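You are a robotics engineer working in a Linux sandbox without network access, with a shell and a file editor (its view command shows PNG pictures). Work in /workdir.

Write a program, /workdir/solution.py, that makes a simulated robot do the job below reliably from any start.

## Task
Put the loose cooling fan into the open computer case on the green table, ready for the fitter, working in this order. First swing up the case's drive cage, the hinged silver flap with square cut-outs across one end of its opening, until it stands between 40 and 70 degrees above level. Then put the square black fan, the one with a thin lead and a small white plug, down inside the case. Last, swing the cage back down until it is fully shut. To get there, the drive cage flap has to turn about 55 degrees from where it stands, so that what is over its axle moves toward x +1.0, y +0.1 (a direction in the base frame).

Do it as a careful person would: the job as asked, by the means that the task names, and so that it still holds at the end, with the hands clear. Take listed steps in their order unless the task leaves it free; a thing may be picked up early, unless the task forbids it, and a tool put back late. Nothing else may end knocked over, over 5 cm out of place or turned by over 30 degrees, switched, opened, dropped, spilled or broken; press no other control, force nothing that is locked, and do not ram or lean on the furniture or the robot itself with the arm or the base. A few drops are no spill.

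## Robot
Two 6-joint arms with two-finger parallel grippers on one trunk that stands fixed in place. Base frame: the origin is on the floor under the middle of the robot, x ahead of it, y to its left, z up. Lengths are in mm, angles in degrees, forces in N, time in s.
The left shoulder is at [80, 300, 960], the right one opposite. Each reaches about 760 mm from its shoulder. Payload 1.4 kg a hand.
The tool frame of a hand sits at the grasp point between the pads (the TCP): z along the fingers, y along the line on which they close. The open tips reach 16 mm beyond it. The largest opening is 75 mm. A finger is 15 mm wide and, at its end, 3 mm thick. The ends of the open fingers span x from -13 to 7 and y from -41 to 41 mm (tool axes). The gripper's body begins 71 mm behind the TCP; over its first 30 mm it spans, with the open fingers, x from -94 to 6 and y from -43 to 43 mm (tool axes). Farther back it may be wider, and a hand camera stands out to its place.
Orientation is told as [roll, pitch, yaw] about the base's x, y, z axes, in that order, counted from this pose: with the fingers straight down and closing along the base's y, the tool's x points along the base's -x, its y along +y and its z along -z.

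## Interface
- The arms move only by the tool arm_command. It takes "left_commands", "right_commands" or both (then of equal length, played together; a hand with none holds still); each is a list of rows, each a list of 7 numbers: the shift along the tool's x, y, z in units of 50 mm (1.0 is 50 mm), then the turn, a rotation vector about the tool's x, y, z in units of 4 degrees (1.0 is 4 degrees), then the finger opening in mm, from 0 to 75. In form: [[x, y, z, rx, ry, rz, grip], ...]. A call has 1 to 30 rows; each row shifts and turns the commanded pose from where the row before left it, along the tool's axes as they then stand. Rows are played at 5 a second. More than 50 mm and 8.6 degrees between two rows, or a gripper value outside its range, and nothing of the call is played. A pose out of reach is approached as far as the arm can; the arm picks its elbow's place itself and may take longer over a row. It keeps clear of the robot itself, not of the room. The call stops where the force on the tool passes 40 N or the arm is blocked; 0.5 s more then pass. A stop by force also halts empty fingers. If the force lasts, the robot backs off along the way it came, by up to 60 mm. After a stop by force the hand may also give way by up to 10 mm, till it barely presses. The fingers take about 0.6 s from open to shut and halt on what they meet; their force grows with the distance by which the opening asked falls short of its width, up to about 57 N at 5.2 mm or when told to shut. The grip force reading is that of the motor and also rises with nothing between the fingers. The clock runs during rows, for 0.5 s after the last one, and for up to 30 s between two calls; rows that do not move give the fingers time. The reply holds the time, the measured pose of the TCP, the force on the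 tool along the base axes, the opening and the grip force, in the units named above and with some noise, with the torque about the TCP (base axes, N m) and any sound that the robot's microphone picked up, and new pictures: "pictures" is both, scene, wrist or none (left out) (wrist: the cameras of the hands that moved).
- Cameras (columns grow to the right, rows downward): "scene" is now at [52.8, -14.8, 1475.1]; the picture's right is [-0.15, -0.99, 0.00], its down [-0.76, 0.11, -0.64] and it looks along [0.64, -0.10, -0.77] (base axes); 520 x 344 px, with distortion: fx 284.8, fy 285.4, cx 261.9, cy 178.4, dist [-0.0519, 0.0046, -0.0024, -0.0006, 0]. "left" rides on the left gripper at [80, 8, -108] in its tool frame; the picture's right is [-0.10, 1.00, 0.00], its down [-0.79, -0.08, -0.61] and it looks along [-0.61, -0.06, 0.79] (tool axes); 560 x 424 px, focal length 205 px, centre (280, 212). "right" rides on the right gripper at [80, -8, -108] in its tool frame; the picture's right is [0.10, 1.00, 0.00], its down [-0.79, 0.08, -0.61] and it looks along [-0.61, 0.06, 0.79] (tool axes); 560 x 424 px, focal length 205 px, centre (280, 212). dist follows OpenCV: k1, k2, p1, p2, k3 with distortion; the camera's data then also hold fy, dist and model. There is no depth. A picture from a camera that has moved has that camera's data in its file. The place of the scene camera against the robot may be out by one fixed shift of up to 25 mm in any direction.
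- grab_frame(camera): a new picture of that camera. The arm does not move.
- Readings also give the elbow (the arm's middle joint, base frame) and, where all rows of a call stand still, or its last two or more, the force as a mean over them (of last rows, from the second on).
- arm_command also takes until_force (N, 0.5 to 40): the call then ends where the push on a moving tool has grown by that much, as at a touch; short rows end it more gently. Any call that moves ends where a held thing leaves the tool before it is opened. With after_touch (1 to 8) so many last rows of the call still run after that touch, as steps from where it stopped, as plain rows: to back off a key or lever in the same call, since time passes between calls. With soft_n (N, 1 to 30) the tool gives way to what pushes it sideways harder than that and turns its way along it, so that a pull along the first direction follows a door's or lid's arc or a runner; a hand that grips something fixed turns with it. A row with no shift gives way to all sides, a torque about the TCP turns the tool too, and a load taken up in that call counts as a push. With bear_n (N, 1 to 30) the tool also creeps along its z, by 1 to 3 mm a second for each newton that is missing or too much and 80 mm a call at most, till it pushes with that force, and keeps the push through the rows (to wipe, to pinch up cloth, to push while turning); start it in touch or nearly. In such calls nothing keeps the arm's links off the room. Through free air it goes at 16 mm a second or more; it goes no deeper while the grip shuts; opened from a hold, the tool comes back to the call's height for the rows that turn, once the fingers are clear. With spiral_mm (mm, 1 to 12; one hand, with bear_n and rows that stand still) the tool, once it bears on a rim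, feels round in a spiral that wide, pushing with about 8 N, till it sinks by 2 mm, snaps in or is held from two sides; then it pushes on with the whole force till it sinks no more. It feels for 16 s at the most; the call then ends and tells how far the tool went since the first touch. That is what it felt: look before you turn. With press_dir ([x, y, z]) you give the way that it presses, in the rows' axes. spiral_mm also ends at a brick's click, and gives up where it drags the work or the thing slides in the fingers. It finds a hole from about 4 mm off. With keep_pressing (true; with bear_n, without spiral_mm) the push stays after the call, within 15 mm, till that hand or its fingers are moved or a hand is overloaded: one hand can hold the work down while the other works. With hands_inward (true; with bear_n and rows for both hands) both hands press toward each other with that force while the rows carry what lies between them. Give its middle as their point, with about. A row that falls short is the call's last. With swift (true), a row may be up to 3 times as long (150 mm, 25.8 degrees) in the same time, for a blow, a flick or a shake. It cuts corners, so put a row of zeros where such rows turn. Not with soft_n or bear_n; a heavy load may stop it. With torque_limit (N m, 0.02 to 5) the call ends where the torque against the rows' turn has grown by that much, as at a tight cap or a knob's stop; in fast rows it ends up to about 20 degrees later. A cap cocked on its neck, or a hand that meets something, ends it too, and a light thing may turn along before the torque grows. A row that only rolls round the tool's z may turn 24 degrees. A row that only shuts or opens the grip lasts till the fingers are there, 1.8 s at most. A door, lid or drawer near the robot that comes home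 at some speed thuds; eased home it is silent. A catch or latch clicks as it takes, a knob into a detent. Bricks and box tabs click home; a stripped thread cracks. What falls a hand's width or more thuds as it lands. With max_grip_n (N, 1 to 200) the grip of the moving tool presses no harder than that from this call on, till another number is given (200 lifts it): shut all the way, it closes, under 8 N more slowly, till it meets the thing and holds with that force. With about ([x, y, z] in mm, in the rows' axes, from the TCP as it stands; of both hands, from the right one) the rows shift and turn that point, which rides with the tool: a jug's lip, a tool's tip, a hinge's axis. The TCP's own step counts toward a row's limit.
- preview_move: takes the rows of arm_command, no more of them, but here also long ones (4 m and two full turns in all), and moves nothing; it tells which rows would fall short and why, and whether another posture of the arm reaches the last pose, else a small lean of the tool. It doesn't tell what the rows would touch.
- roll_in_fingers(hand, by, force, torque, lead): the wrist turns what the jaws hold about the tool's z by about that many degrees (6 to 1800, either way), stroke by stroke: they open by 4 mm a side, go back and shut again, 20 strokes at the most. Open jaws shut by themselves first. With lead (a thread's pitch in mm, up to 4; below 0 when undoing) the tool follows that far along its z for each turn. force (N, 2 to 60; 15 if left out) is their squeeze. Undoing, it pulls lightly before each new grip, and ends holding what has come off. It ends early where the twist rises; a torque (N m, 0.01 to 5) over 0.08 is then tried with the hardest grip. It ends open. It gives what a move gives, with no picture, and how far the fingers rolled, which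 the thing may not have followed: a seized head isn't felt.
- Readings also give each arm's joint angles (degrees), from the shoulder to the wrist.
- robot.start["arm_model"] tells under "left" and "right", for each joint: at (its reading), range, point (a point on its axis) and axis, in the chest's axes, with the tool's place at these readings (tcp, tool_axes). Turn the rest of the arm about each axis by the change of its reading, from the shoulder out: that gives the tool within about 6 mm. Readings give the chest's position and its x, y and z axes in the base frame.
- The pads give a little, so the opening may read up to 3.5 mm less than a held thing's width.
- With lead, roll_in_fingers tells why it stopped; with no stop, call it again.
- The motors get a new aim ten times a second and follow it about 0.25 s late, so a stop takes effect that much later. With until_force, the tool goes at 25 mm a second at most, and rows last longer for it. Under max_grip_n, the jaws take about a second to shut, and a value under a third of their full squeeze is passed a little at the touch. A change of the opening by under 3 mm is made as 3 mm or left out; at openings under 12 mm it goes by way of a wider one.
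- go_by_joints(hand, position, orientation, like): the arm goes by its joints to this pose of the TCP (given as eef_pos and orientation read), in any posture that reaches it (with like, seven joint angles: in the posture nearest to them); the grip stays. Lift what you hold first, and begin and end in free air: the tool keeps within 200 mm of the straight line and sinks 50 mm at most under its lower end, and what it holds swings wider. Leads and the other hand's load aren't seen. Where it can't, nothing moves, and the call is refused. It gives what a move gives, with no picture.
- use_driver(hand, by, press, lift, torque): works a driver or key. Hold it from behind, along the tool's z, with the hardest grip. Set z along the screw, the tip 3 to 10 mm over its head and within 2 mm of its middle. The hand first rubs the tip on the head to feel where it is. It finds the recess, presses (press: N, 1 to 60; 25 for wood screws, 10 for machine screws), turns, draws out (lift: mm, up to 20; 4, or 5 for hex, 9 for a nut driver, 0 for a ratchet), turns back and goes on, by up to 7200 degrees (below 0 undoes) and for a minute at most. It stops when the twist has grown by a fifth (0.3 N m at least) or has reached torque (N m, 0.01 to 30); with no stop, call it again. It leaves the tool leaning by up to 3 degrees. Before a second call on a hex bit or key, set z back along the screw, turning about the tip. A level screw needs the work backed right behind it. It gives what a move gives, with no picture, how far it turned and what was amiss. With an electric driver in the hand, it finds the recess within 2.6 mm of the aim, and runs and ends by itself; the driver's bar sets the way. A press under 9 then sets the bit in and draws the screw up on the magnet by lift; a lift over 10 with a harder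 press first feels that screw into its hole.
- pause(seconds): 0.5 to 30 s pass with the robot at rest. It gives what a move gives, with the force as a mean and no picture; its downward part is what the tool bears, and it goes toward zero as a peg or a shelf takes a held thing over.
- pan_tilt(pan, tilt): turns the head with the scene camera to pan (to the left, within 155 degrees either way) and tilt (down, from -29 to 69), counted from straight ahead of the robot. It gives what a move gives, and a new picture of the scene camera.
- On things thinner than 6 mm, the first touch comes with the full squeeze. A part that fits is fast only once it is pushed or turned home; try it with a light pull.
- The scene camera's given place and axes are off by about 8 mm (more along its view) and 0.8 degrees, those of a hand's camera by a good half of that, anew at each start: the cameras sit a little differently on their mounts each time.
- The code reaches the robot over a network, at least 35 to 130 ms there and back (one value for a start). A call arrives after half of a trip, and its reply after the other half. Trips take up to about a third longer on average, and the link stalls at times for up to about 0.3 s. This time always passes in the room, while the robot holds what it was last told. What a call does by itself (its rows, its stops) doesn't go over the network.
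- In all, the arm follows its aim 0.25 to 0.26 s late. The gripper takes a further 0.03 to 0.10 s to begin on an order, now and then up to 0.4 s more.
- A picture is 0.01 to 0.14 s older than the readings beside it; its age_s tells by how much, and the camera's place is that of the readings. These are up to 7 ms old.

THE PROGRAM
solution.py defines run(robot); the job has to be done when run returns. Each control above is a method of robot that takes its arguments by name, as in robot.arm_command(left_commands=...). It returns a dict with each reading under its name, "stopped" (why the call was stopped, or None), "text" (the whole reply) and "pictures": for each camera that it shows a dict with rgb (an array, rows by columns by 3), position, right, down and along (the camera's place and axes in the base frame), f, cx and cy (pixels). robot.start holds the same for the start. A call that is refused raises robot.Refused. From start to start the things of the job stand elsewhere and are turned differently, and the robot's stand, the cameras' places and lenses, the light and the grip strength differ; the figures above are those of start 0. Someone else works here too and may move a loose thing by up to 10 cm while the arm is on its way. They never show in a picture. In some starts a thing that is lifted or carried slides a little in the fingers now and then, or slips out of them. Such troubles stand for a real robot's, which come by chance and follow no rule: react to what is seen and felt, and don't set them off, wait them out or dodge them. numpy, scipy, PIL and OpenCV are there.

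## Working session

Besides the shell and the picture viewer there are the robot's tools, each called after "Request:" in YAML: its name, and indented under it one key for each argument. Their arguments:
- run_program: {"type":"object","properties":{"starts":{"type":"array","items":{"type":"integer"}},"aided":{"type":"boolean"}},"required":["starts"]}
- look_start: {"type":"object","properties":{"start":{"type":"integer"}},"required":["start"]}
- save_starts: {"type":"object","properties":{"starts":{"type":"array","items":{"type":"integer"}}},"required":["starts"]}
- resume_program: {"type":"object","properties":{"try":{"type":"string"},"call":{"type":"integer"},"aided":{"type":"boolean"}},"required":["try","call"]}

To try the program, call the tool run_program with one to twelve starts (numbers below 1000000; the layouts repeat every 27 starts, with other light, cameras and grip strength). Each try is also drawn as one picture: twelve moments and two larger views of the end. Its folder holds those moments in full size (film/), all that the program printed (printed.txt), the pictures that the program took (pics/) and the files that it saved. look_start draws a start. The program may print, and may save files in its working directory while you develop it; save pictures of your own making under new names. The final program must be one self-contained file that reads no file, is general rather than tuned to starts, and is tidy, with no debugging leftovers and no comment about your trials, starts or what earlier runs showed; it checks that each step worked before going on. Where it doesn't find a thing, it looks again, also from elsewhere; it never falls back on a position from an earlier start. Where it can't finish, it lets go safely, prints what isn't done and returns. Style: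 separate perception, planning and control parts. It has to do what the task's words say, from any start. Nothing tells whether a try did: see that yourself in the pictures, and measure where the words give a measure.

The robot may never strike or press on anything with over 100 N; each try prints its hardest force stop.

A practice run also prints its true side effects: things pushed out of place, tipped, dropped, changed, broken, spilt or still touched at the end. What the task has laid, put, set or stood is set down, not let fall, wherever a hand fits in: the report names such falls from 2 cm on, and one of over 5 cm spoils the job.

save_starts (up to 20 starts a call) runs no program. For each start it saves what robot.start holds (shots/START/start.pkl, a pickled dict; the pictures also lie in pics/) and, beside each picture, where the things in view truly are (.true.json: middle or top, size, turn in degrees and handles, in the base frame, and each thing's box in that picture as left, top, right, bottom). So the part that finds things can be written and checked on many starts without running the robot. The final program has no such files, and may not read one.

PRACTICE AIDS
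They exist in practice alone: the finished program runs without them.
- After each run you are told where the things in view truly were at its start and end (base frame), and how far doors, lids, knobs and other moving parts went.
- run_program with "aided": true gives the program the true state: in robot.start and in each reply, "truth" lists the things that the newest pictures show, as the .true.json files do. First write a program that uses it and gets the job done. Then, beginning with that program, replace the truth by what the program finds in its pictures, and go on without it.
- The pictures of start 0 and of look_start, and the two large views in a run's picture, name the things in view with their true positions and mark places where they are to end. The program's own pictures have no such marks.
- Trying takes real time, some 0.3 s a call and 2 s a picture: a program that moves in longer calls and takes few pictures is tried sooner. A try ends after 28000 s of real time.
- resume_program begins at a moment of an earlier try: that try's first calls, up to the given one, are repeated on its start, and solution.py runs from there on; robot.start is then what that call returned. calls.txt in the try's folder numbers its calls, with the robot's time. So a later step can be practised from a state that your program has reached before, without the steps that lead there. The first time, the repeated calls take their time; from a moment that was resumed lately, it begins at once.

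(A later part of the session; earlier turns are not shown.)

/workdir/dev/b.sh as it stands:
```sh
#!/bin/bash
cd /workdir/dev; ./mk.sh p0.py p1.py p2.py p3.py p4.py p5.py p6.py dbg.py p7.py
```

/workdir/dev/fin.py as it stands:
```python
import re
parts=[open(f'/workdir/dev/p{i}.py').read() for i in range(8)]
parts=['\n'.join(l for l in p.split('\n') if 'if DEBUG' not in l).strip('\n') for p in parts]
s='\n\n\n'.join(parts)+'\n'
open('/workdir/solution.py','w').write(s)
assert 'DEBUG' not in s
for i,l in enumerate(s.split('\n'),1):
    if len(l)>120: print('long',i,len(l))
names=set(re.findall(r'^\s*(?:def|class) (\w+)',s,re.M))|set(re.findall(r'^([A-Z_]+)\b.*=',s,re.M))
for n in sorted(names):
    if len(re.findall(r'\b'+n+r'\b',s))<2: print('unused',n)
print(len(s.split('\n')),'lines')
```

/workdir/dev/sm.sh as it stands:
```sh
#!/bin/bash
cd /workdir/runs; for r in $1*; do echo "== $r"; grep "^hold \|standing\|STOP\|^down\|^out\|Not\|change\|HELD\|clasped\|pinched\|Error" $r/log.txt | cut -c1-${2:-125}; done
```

View /workdir/dev/a.png

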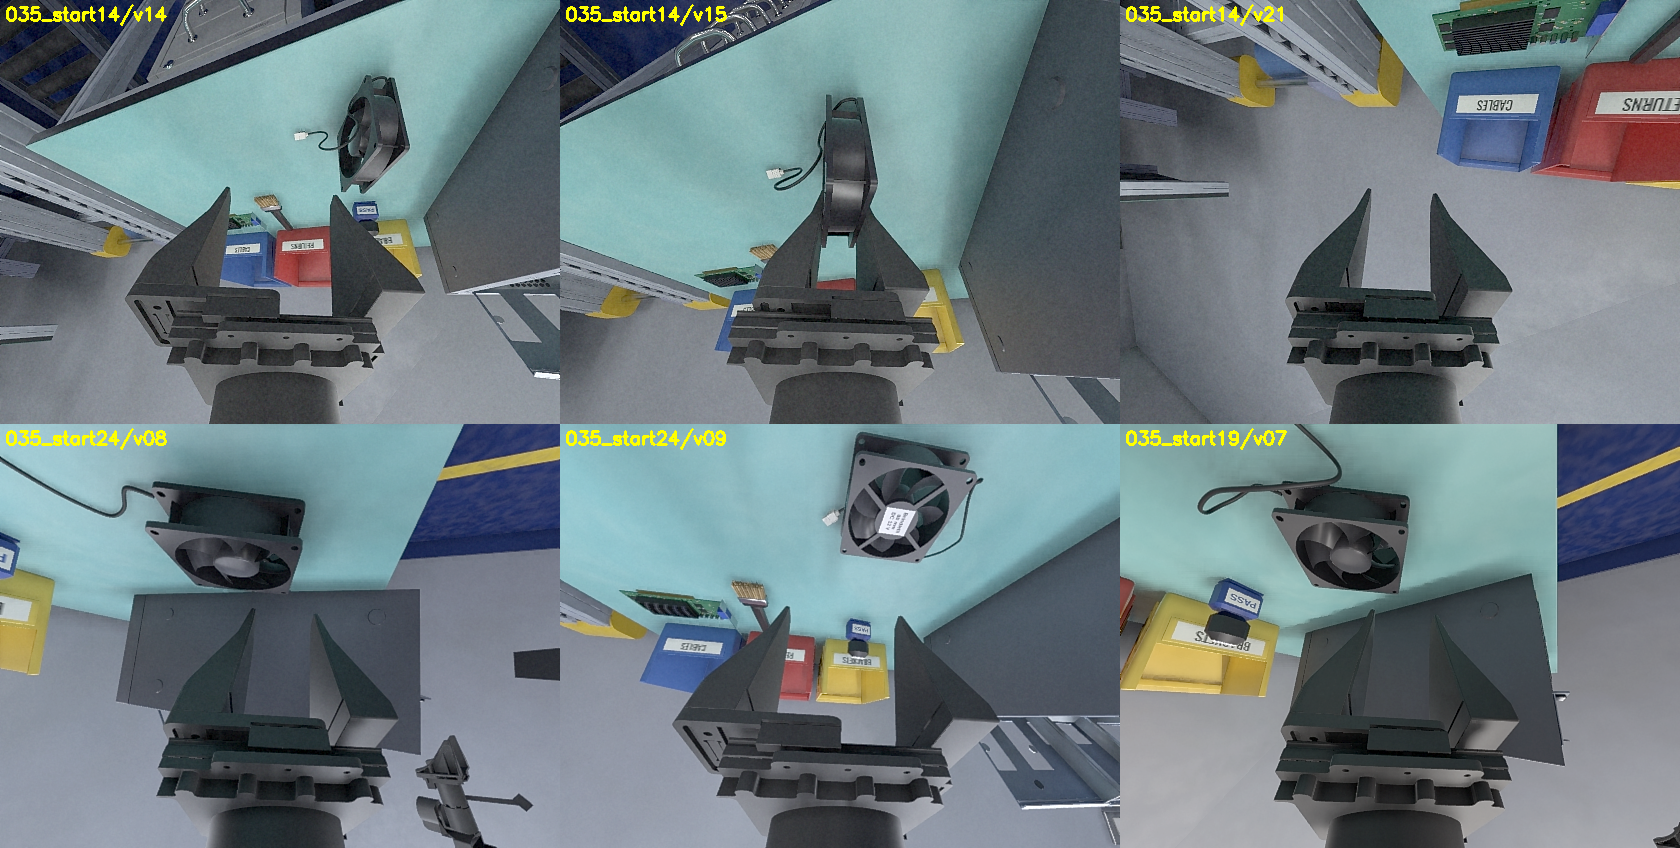

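```bash
cd /workdir/dev; wc -l p*.py dbg.py fin.py b.sh sm.sh; cat p0*.py p1*.py
```

```text
  103 p0.py
  129 p1.py
  211 p2.py
  129 p3.py
  108 p4.py
  306 p5.py
  122 p6.py
  347 p7.py
   16 plot.py
   16 pnp1.py
   49 dbg.py
   12 fin.py
    2 b.sh
    2 sm.sh
 1552 total
"""Put the loose fan into the open computer case: lift the drive cage, set the fan down, shut the cage.

Lengths are in mm and angles in degrees. Poses are 4 x 4 matrices, in the base frame unless named otherwise.
"""
import itertools
from dataclasses import dataclass

import cv2
import numpy as np
from scipy import ndimage
from scipy.spatial.transform import Rotation


# ----------------------------------------------------------------------------------------------
# Geometry
# ----------------------------------------------------------------------------------------------

def frame(position=(0, 0, 0), turn=(0, 0, 0)):
    """A pose from a position and a rotation vector."""
    pose = np.eye(4)
    pose[:3, :3] = cv2.Rodrigues(np.radians(np.array(turn, float)))[0]
    pose[:3, 3] = position
    return pose


def frames(positions, turns):
    """Many poses from rows of positions and of rotation vectors."""
    positions, turns = np.broadcast_arrays(np.asarray(positions, float), np.asarray(turns, float))
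    poses = np.tile(np.eye(4), (len(positions), 1, 1))
    poses[:, :3, :3] = Rotation.from_rotvec(np.radians(turns)).as_matrix()
    poses[:, :3, 3] = positions
    return poses


def lattice(*axes):
    """All combinations of the values, one to a row."""
    return np.array(list(itertools.product(*axes)), float)


def turn_x(angle):
    return frame(turn=(angle, 0, 0))


def turn_y(angle):
    return frame(turn=(0, angle, 0))


def turn_z(angle):
    return frame(turn=(0, 0, angle))


def inverse(pose):
    back = np.eye(4)
    back[:3, :3] = pose[:3, :3].T
    back[:3, 3] = -pose[:3, :3].T @ pose[:3, 3]
    return back


def carry(pose, points):
    """Points of the pose's own frame, told in its parent frame."""
    return np.asarray(points, float) @ pose[:3, :3].T + pose[:3, 3]


def shifted(pose, shift):
    return frame(shift) @ pose


def rotation_vector(pose):
    return np.degrees(Rotation.from_matrix(pose[:3, :3]).as_rotvec())


def gap(first, second):
    """Distance and angle between two poses."""
    step = inverse(first) @ second
    return np.linalg.norm(step[:3, 3]), np.linalg.norm(rotation_vector(step))


def blend(first, second, share):
    step = inverse(first) @ second
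    return first @ frame(step[:3, 3] * share, rotation_vector(step) * share)


def yaw_of(pose):
    return np.degrees(np.arctan2(pose[1, 0] - pose[0, 1], pose[0, 0] + pose[1, 1]))


def upright(pose):
    """The pose with its lean taken out."""
    return frame(pose[:3, 3], (0, 0, yaw_of(pose)))


def unit(vectors):
    vectors = np.asarray(vectors, float)
    return vectors / np.maximum(np.linalg.norm(vectors, axis=-1, keepdims=True), 1e-9)


def box_corners(box):
    """The corners of a box given as (x0, x1, y0, y1, z0, z1)."""
    return lattice(box[0:2], box[2:4], box[4:6])


FINGERS_DOWN = turn_y(180)


# ----------------------------------------------------------------------------------------------
# Shapes of the things and of the hand
# ----------------------------------------------------------------------------------------------

def circle(x, y, z, radius, sides):
    angles = np.linspace(0, 2 * np.pi, sides + 1)
    return [(x + radius * np.cos(a), y + radius * np.sin(a), z) for a in angles]


def rectangle(x0, x1, y0, y1, z):
    return [(x0, y0, z), (x1, y0, z), (x1, y1, z), (x0, y1, z), (x0, y0, z)]


TABLE_HEIGHT = 780

# The case's frame lies on the table under its middle, with x toward the flap's hinge.
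RIM_HEIGHT = 160
CASE_BOX = (-190, 195, -188, 185, 0, RIM_HEIGHT)
HINGE = frame((151, 0, 157))
CASE_LINES = [
    ([(-172, -163, 158), (-172, 77, 158)], 1),
    ([(-185.8, 170, 158), (-185.8, -178, 158)], 1),
    ([(20, -166.5, 158), (-166, -166.5, 158)], 1),
    ([(-180, -188, 158.6), (180, -188, 158.6)], 0),
    ([(-180, 185, 158.6), (180, 185, 158.6)], 0),
    ([(-38, 150.3, 157.3), (40, 150.3, 157.3)], 1),
    ([(-160, 78.5, 149.2), (-39.3, 78.5, 149.2), (-39.3, 148, 149.2)], 1),
    ([(41.4, 148, 154.7), (41.4, 108, 154.7)], 1),
    (circle(-71, -20.7, 71, 16.6, 24), 1),
    (circle(-71, -20.7, 71, 8.4, 12), 1),
    (circle(-71, -20.7, 72, 38.4, 32), -1),
]
FLAP_LINES = [
    ([(24.3, 90, 153.4), (24.3, -160, 153.4)], 1),
    (rectangle(110.1, 145.5, 33.5, 69, 154.8), -1),
    (rectangle(106.8, 145.5, -33.9, 4, 154.8), -1),
    (rectangle(67.7, 145.5, -101.3, -65.1, 154.8), -1),
    (rectangle(67.7, 145.5, -160.9, -131, 154.8), -1),
]
RAISED_FLAP_LINES = [
    ([(22.6, 90, 158.7), (22.6, -160, 158.7)], -1),
    ([(22, -35, 147.7), (22, -160, 147.7)], 1),
    ([(26, -21, 128), (120, -21, 128)], 0),
]
CASE_WALLS = [
    (-192, -176, -188, 185, 0, RIM_HEIGHT), (151, 195, -188, 185, 0, RIM_HEIGHT),
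    (-186, 195, -188, -180, 0, RIM_HEIGHT), (-186, 195, 150, 185, 0, RIM_HEIGHT),
    (-186, 195, -188, -166, 150, RIM_HEIGHT), (-192, -171, -188, 185, 150, RIM_HEIGHT),
]
CASE_PARTS = [
    (-176, -39, 78, 150, 0, 150),  # power supply
    (41, 151, 103, 150, 0, 156),  # optical drive bay
    (-113, -29, -62, 21, 0, 75),  # processor cooler
    (-176, -135, -70, 78, 0, 50),  # sockets
    (-3, 22, -90, 48, 0, 35),  # memory
]
BOARD_HEIGHT = 22
FLAP_BOXES = [(22, 151, -163, 95, 147, 158), (22, 151, -32, 90, 124, 158)]

# The fan's frame lies under the middle of its lower face.
FAN_BOX = (-40, 40, -40, 40, 0, 25)
FAN_MIDDLE = np.array([0, 0, 12.5])
FAN_RINGS = [(circle(0, 0, 25, 38, 32), -1), (circle(0, 0, 23.5, 15.6, 16), 0)]
FAN_BALLS = np.array([(x, y, z, 6) for x in (-35, 0, 35) for y in (-35, 0, 35) for z in (6, 19)], float)
FAN_WALL, ROTOR_TOP = 39, 23
LEAD_HANG = 260  # from the fan's middle to its hanging plug

FINGERTIP = np.array([(6, 0, 16), (-7, 0, 16)], float)


def flap_pose(angle):
    """Where the flap's shape lies in the case's frame when it is lifted by the angle."""
    return HINGE @ turn_y(angle) @ inverse(HINGE)


def on_edge(angle):
    """The fan's pose over a point of the table when it is rolled up about its x from lying (0) to standing (90)."""
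    height = FAN_BOX[3] * np.sin(np.radians(angle)) + FAN_MIDDLE[2] * np.cos(np.radians(angle))
    return frame((0, 0, height), (-angle, 0, 0)) @ frame(-FAN_MIDDLE)


STANDING = on_edge(90)
TURNED_OVER = inverse(STANDING) @ turn_z(180) @ STANDING


def is_standing(fan):
    return abs(fan[2, 2]) < 0.5


def fan_lines(eye):
    """The fan's edges that show from a place given in its frame."""
    lines = list(FAN_RINGS)
    for side in map(turn_z, range(0, 360, 90)):
        top, foot = (carry(side, [(40, -36, z), (40, 36, z)]) for z in (25, 0))
        facing = eye @ side[:3, 0]
        lines += [(top, -1 if facing < 20 else 0)] + [(foot, -1)] * int(facing > 60)
    return lines


def finger_lines(opening):
    """The fingers' outline as a hand's camera sees it, in the tool frame."""
    edges = [[(6, 3, 13), (6, 6.7, -9)], [(6, 7.9, -14), (6, 21.3, -46)],
             [(-8, -0.3, 12), (-42, 1.7, -25)], [(5, 0.8, 15.8), (5, 2.4, 15.8)]]
    return [([(x, side * (opening / 2 + y), z) for x, y, z in edge], 0) for side in (1, -1) for edge in edges]


def hand_hulls(opening):
    """Convex parts of the hand that cover its camera's picture, in the tool frame."""
    finger = [(6, 0, 16), (6, 3, 16), (-8, 0, 16), (6, 25, -60), (6, 0, -60), (-70, 0, -60), (-70, 25, -60)]
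    fingers = [[(x, side * (opening / 2 + y), z) for x, y, z in finger] for side in (1, -1)]
    return fingers + [box_corners((-90, 7, -45 - opening / 4, 45 + opening / 4, -140, -56))]


def hand_balls(opening):
    """Balls (x, y, z, radius) that fill the hand with its camera, in the tool frame."""
    finger = [(3, 1.5, 13, 3), (-4, 1.5, 13, 3), (1, 3, 0, 5), (-13, 3, -2, 5), (-1, 5, -18, 7), (-28, 5, -20, 7),
              (-4, 10, -40, 11), (-30, 10, -42, 11), (-56, 10, -43, 11),
              (-6, 12, -60, 13), (-42, 12, -60, 13), (-84, 12, -59, 14)]
    fingers = [(x, side * (opening / 2 + y), z, radius) for side in (1, -1) for x, y, z, radius in finger]
    rails = [(x, y, -76, 14) for x in (-7, -46, -85) for y in (-34, 0, 34)]
    body = [(-44, 0, z, 34) for z in (-105, -135, -166)]
    camera = [(15, 0, -122, 14), (45, 0, -122, 14), (84, 0, -120, 25)]
    return np.array(fingers + rails + body + camera)


# ----------------------------------------------------------------------------------------------
# Perception
# ----------------------------------------------------------------------------------------------
```

```bash
cd /workdir/dev; cat p2*.py p3*.py
```

```text
class Wire:
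    """Points on a thing's edges, each with the edge's direction and the side that is brighter."""

    def __init__(self, points, tangents, signs):
        self.points, self.tangents, self.signs = points, tangents, signs

    @classmethod
    def from_lines(cls, lines, spacing):
        """Each line is (corners, sign); sign 1: brighter to the left of its run, -1: right, 0: either."""
        points, tangents, signs = [], [], []
        for corners, sign in lines:
            corners = np.array(corners, float)
            for start, end in zip(corners, corners[1:]):
                count = max(1, round(np.linalg.norm(end - start) / spacing))
                points += [start + (end - start) * (i + 0.5) / count for i in range(count)]
                tangents += [unit(end - start)] * count
                signs += [sign] * count
        return cls(np.array(points), np.array(tangents), np.array(signs, float))

    def moved(self, pose):
        return Wire(carry(pose, self.points), self.tangents @ pose[:3, :3].T, self.signs)

    def part(self, chosen):
        return Wire(self.points[chosen], self.tangents[chosen], self.signs[chosen])

    def __add__(self, other):
        return Wire(np.vstack([self.points, other.points]), np.vstack([self.tangents, other.tangents]),
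                    np.concatenate([self.signs, other.signs]))


class View:
    """One picture with its camera and the pixels that nothing known covers."""

    def __init__(self, picture, pose=None):
        self.rgb = np.ascontiguousarray(picture["rgb"])
        self.pose = self.stated_pose(picture) if pose is None else pose
        self.focal = np.array([picture["f"], picture.get("fy", picture["f"])])
        self.centre = np.array([picture["cx"], picture["cy"]]) - 0.5
        self.lens = np.array(picture.get("dist", np.zeros(5)), float)
        grey = self.rgb.astype(np.float32).mean(axis=2)
        self.tone = cv2.GaussianBlur(np.log(grey + 0.25 * grey.mean()), (0, 0), 0.7)
        self.free = np.zeros(grey.shape, np.uint8)
        self.free[3:-3, 3:-3] = 1

    @staticmethod
    def stated_pose(picture):
        pose = frame(picture["position"])
        axes = np.array([picture["right"], picture["down"], picture["along"]]).T
        pose[:3, :3] = Rotation.from_matrix(axes).as_matrix()
        return pose

    def pixels(self, local):
        """Where points given in the camera's frame show."""
        depth = np.maximum(local[..., 2], 1.0)
        a, b = local[..., 0] / depth, local[..., 1] / depth
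        k1, k2, p1, p2, k3 = self.lens
        r2 = np.minimum(a * a + b * b, 2.5)
        radial = 1 + r2 * (k1 + r2 * (k2 + r2 * k3))
        column = a * radial + 2 * p1 * a * b + p2 * (r2 + 2 * a * a)
        row = b * radial + 2 * p2 * a * b + p1 * (r2 + 2 * b * b)
        return np.clip(np.stack([column, row], -1) * self.focal + self.centre, -9000, 9000)

    def project(self, points):
        return self.pixels(carry(inverse(self.pose), points))

    def cover(self, points, margin=3):
        """Marks the convex outline of these points as covered."""
        hull = cv2.convexHull(np.round(self.project(points)).astype(np.int32))
        cv2.fillConvexPoly(self.free, hull, 0)
        cv2.polylines(self.free, [hull], True, 0, 2 * margin + 1)

    @staticmethod
    def sample(image, pixels, method=cv2.INTER_LINEAR):
        grid = pixels.reshape(len(pixels), -1, 2).astype(np.float32)
        return cv2.remap(image, grid, None, method).reshape(pixels.shape[:-1] + image.shape[2:])

    def shows(self, pixels):
        return self.sample(self.free, pixels, cv2.INTER_NEAREST) > 0

    def outline(self, wire, poses):
        """Pixels of the wire's points at one or many poses, and normals toward the left of each run."""
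        local = inverse(self.pose) @ poses
        axes = np.swapaxes(local[..., :3, :3], -1, -2)
        points = wire.points @ axes + local[..., None, :3, 3]
        pixels = self.pixels(points)
        along = unit(self.pixels(points + wire.tangents @ axes) - pixels)
        return pixels, np.stack([along[..., 1], -along[..., 0]], -1)


@dataclass
class Fit:
    pose: np.ndarray
    hits: float
    shown: int

    @property
    def share(self):
        return self.hits / max(self.shown, 1)

    @property
    def merit(self):
        return self.hits - 0.4 * self.shown


def contrast_scores(view, wire, poses, blur):
    """For each pose, how well the picture steps in brightness across the wire's edges."""
    tone = cv2.GaussianBlur(view.tone, (0, 0), blur)
    scores = []
    for batch in np.array_split(poses, len(poses) // 1000 + 1):
        pixels, normals = view.outline(wire, batch)
        left, right = pixels + 1.2 * blur * normals, pixels - 1.2 * blur * normals
        step = np.tanh((view.sample(tone, left) - view.sample(tone, right)) / 0.4)
        step = np.where(wire.signs == 0, 0.5 * np.abs(step), wire.signs * step)
        scores.append((step * (view.shows(left) & view.shows(right))).sum(axis=1))
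    return np.concatenate(scores)


def find_edges(view, wire, pose, reach):
    """Seeks the picture's edge across each wire point: normals, offsets, strengths and what shows."""
    pixels, normals = view.outline(wire, pose)
    offsets = np.arange(-reach - 1, reach + 1.1, 0.5)
    line = pixels[:, None] + offsets[:, None] * normals[:, None]
    along = normals[:, None, ::-1] * (1, -1)
    profile = sum(view.sample(view.tone, line + side * along) for side in (-1, 0, 1)) / 3
    slope = profile[:, 2:] - profile[:, :-2]
    slope = np.where(wire.signs[:, None] == 0, np.abs(slope), wire.signs[:, None] * slope)
    before, middle, after = slope[:, :-2], slope[:, 1:-1], slope[:, 2:]
    offsets = offsets[2:-2]
    peak = (middle >= before) & (middle > after) & (middle > 0.02) & view.shows(line[:, 2:-2])
    merit = peak * np.tanh(middle / 0.2) * np.exp(-(offsets / reach) ** 2)
    best = np.arange(len(pixels)), merit.argmax(axis=1)
    bend = np.minimum(before[best] - 2 * middle[best] + after[best], -1e-6)
    found = offsets[best[1]] + np.clip(0.25 * (before[best] - after[best]) / bend, -0.25, 0.25)
    shown = view.shows(pixels)
    return normals, found, shown * peak[best] * np.tanh(middle[best] / 0.08), shown


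def refine(view, wire, pose, prior, reaches=(8, 6, 4, 3, 2, 2)):
    """Draws the wire onto the picture's edges, held loosely to the prior."""
    for reach in reaches:
        normals, found, strength, _ = find_edges(view, wire, pose, reach)
        state = prior.state_of(pose)
        pixels = view.project(carry(pose, wire.points))
        nudged = [view.project(carry(prior.pose_at(state + step), wire.points)) for step in np.eye(6) * 0.01]
        rates = np.stack([((moved - pixels) * normals).sum(axis=1) for moved in nudged], axis=1) / 0.01
        change = np.zeros(6)
        for _ in range(4):
            weight = 0.5 * strength / (1 + ((found - rates @ change) / (0.4 * reach)) ** 2) ** 2
            weighted = rates.T * weight / (0.4 * reach) ** 2
            change = np.linalg.solve(weighted @ rates + np.eye(6), weighted @ found - state)
        pose = prior.pose_at(state + change)
    return judge(view, wire, pose)


def judge(view, wire, pose):
    _, found, strength, shown = find_edges(view, wire, pose, 2)
    return Fit(pose, float((strength * np.exp(-(found / 1.2) ** 2)).sum()), int(shown.sum()))


class Prior:
    """Where a thing is expected, and by how much it may be shifted and turned about a pivot frame."""

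    def __init__(self, pose, pivot, shift, turn):
        self.pivot, self.rest = pivot, inverse(pivot) @ pose
        self.spread = np.concatenate([np.broadcast_to(shift, 3), np.broadcast_to(turn, 3)]).astype(float)

    def pose_at(self, state):
        step = state * self.spread
        return self.pivot @ frame(step[:3], step[3:]) @ self.rest

    def poses_at(self, states):
        steps = states * self.spread
        return self.pivot @ frames(steps[:, :3], steps[:, 3:]) @ self.rest

    def state_of(self, pose):
        step = inverse(self.pivot) @ pose @ inverse(self.rest)
        return np.concatenate([step[:3, 3], rotation_vector(step)]) / self.spread


def distinct(outlines, scores, apart, count):
    """The best-scoring outlines that lie at least so many pixels from each better one."""
    left, chosen = np.argsort(-scores), []
    while len(left) and len(chosen) < count:
        chosen.append(left[0])
        left = left[np.abs(outlines[left] - outlines[left[0]]).mean(axis=1) > apart]
    return chosen


def search(view, wire, prior, blurs=(6, 4, 2.5), count=4000, kept=16):
    """The best fit within the prior: many poses are scored, the good ones varied, the best refined."""
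    chance = np.random.default_rng(0)
    sparse = wire.part(slice(None, None, max(1, len(wire.points) // 150)))
    pixels, normals = view.outline(sparse, prior.pose_at(np.zeros(6)))
    marks = view.shows(pixels)
    if marks.sum() < 10:
        return Fit(prior.pose_at(np.zeros(6)), 0, 0)
    states, spread = np.zeros((1, 6)), 1.0
    for blur in blurs:
        varied = np.repeat(states, count // len(states), axis=0)
        states = np.vstack([states, varied + spread * chance.normal(size=varied.shape)])
        poses = prior.poses_at(states)
        scores = contrast_scores(view, sparse, poses, blur) - 0.15 * (states ** 2).sum(axis=1)
        offsets = (view.outline(sparse.part(marks), poses)[0] * normals[marks]).sum(axis=2)
        states = states[distinct(offsets, scores, 0.5 * blur, 3 * kept)]
        spread *= 0.4
    fits = [refine(view, wire, prior.pose_at(state), prior) for state in states[:kept]]
    best = max(fits, key=lambda fit: fit.merit)
    return refine(view, wire, best.pose, prior, (3, 2, 2))


GOOD_FIT = 0.6


def flap_wire(angle, spacing):
    """The edges that show of the flap when it is lifted by the angle, in the case's frame."""
    return Wire.from_lines(FLAP_LINES if angle < 20 else RAISED_FLAP_LINES, spacing).moved(flap_pose(angle))


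def case_wire(angle, spacing):
    """The case's edges, and the flap's if its angle is known."""
    wire = Wire.from_lines(CASE_LINES, spacing)
    return wire if angle is None else wire + flap_wire(angle, spacing)


def spot_case(view, angle):
    """Seeks the case all over the table."""
    grid = lattice(range(330, 950, 14), range(-600, 601, 14), [TABLE_HEIGHT], [0], [0], range(-36, 37, 6))
    poses = frames(grid[:, :3], grid[:, 3:])
    scores = contrast_scores(view, case_wire(angle, 30), poses, 2.5)
    fits = []
    for _ in range(3):
        pose = poses[scores.argmax()]
        prior = Prior(pose, pose @ frame((0, 0, RIM_HEIGHT)), (12, 12, 15), (1, 1, 3))
        fits.append(search(view, case_wire(angle, 8), prior, blurs=(2.5, 1.5), count=2000, kept=6))
        scores[np.linalg.norm(poses[:, :3, 3] - pose[:3, 3], axis=1) < 30] = -np.inf
    return max(fits, key=lambda fit: fit.merit)


def fit_case(view, case, angle, shift):
    """Fits the case in a hand camera's view; the camera may be off by about this shift and a few degrees."""
    return search(view, case_wire(angle, 6), Prior(case, frame(view.pose[:3, 3]), shift, 3), count=6000, kept=20)


def measure_flap(view, case):
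    """The flap's angle and the share of its edges that the view bears out."""
    fits = {angle: judge(view, flap_wire(angle, 5), case) for angle in np.arange(-1, 96, 0.5)}
    angle = max(fits, key=lambda angle: fits[angle].merit)
    return max(angle, 0), fits[angle].share


class TableMap:
    """The green table and what is on it at about this height, cell by cell, as if seen from above."""
    CELL = 4

    def __init__(self, view, height):
        rows, columns = np.arange(200, 950, self.CELL), np.arange(-750, 750, self.CELL)
        self.grid = np.stack(np.meshgrid(rows, columns, indexing="ij"), -1)
        points = np.dstack([self.grid, np.full(self.grid.shape[:2], height + 5)])
        pixels = view.project(points)
        self.shown = view.shows(pixels) & (carry(inverse(view.pose), points)[..., 2] > 20)
        red, green, blue = np.moveaxis(view.sample(cv2.blur(view.rgb, (3, 3)).astype(np.float32), pixels), -1, 0)
        greenish = self.shown & (green > 1.15 * red + 3) & (np.abs(blue - green) < 0.25 * green)
        light = np.percentile(green[greenish], 70) if greenish.sum() > 200 else 0
        self.table = greenish & (green > 0.5 * light)
        self.dark = self.shown & ~self.table & (np.maximum(red, blue) < 0.65 * light)
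        self.white = self.shown & (red > 1.25 * ndimage.median_filter(red, 9)) & (green > 0.9 * light)

    def dark_spots(self):
        """Places where something dark of the fan's size lies, the likeliest first."""
        radius = self.CELL * np.hypot(*np.mgrid[-20:21, -20:21])
        disc, ring = radius < 38, (radius > 62) & (radius < 80)

        def share(mask, area):
            return cv2.filter2D(mask.astype(np.float32), -1, (area / area.sum()).astype(np.float32))

        scores = share(self.dark, disc) / np.maximum(share(self.shown, disc), 0.75)
        scores *= share(self.table, ring) / np.maximum(share(self.shown, ring), 0.5)
        spots = []
        while len(spots) < 3 and scores.max() > 0.35:
            best = self.grid[np.unravel_index(scores.argmax(), scores.shape)]
            if DEBUG: print('   spot', best, scores.max().round(2))
            spots.append(frame((*best, TABLE_HEIGHT)))
            scores[np.linalg.norm(self.grid - best, axis=-1) < 70] = 0
        return spots

    def room_around(self, fan):
        """A function that tells for places (x, y) how far the table is bare around them.

        The fan and its lead don't count, and its white plug needs less room than other things.
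        """
        bare = self.table | (np.linalg.norm(self.grid - fan[:2, 3], axis=-1) < 70)
        room = self.CELL * ndimage.distance_transform_edt(ndimage.binary_closing(bare, iterations=3))
        room = np.minimum(room, self.CELL * ndimage.distance_transform_edt(~self.white) + 25)
        return lambda places: ndimage.map_coordinates(room, (places - self.grid[0, 0]).T / self.CELL, order=1)


def fit_fan(view, near, shift, turn):
    """Fits the fan's edges near a pose, which may be off by about this shift and these turns."""
    wire = Wire.from_lines(fan_lines(carry(inverse(near), view.pose[:3, 3])), 3)
    return search(view, wire, Prior(near, near, shift, turn))


def confirm_fan(view, spot):
    """The fan's pose, lying or standing, if the view shows it close by, at the spot or elsewhere; else None."""
    postures = [(np.eye(4), (-30, 0, 30), (2.5, 2.5, 15)), (STANDING, (-60, -35, 0, 35, 60), (4, 15, 3))]
    for posture, yaws, turn in postures:
        for near in TableMap(view, TABLE_HEIGHT + carry(posture, FAN_MIDDLE)[2]).dark_spots() + [spot]:
            x, y, z = view.pose[:3, 3] - near[:3, 3]
            if np.linalg.norm((x, y, z)) < min(340, 2.3 * z):
                guesses = [near @ turn_z(np.degrees(np.arctan2(-x, y)) + yaw) @ posture for yaw in yaws]
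                fit = max((fit_fan(view, guess, 12, turn) for guess in guesses), key=lambda fit: fit.merit)
                if DEBUG: print('  fan fit', len(_views), round(fit.share, 2), fit.shown, ps(fit.pose))
                if fit.share > 0.56 and fit.shown > 100:
                    return fit.pose
    return None


def floor_picture(view, case):
    """The log colours of the case's floor, 2 mm to a cell as if seen from above; NaN where it doesn't show."""
    points = lattice(range(-160, 140, 2), range(-170, 70, 2), [35]).reshape(150, 120, 3)
    pixels = view.project(carry(case, points))
    colours = cv2.GaussianBlur(view.sample(view.rgb.astype(np.float32), pixels), (0, 0), 1.2)
    return np.where(view.shows(pixels)[..., None], np.log(colours + 0.25 * colours.mean()), np.nan)


def fan_has_come(before, after):
    """Whether a solid patch of nearly the fan's size differs between two pictures of the case's floor."""
    change = after - before
    changed = np.linalg.norm(change - np.nanmedian(change, axis=(0, 1)), axis=2) > 0.3
    if DEBUG: print('change', ndimage.uniform_filter(changed.astype(float), 30, mode="constant").max().round(2))
    return ndimage.uniform_filter(changed.astype(float), 30, mode="constant").max() > 0.6


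def fit_fingers(view, opening):
    """Fits the fingers' outline in a view whose pose is given in the tool frame."""
    wire = Wire.from_lines(finger_lines(opening), 2)
    return search(view, wire, Prior(np.eye(4), view.pose, (4, 4, 6), 0.4), blurs=(4, 2.5, 1.5), kept=8)
```

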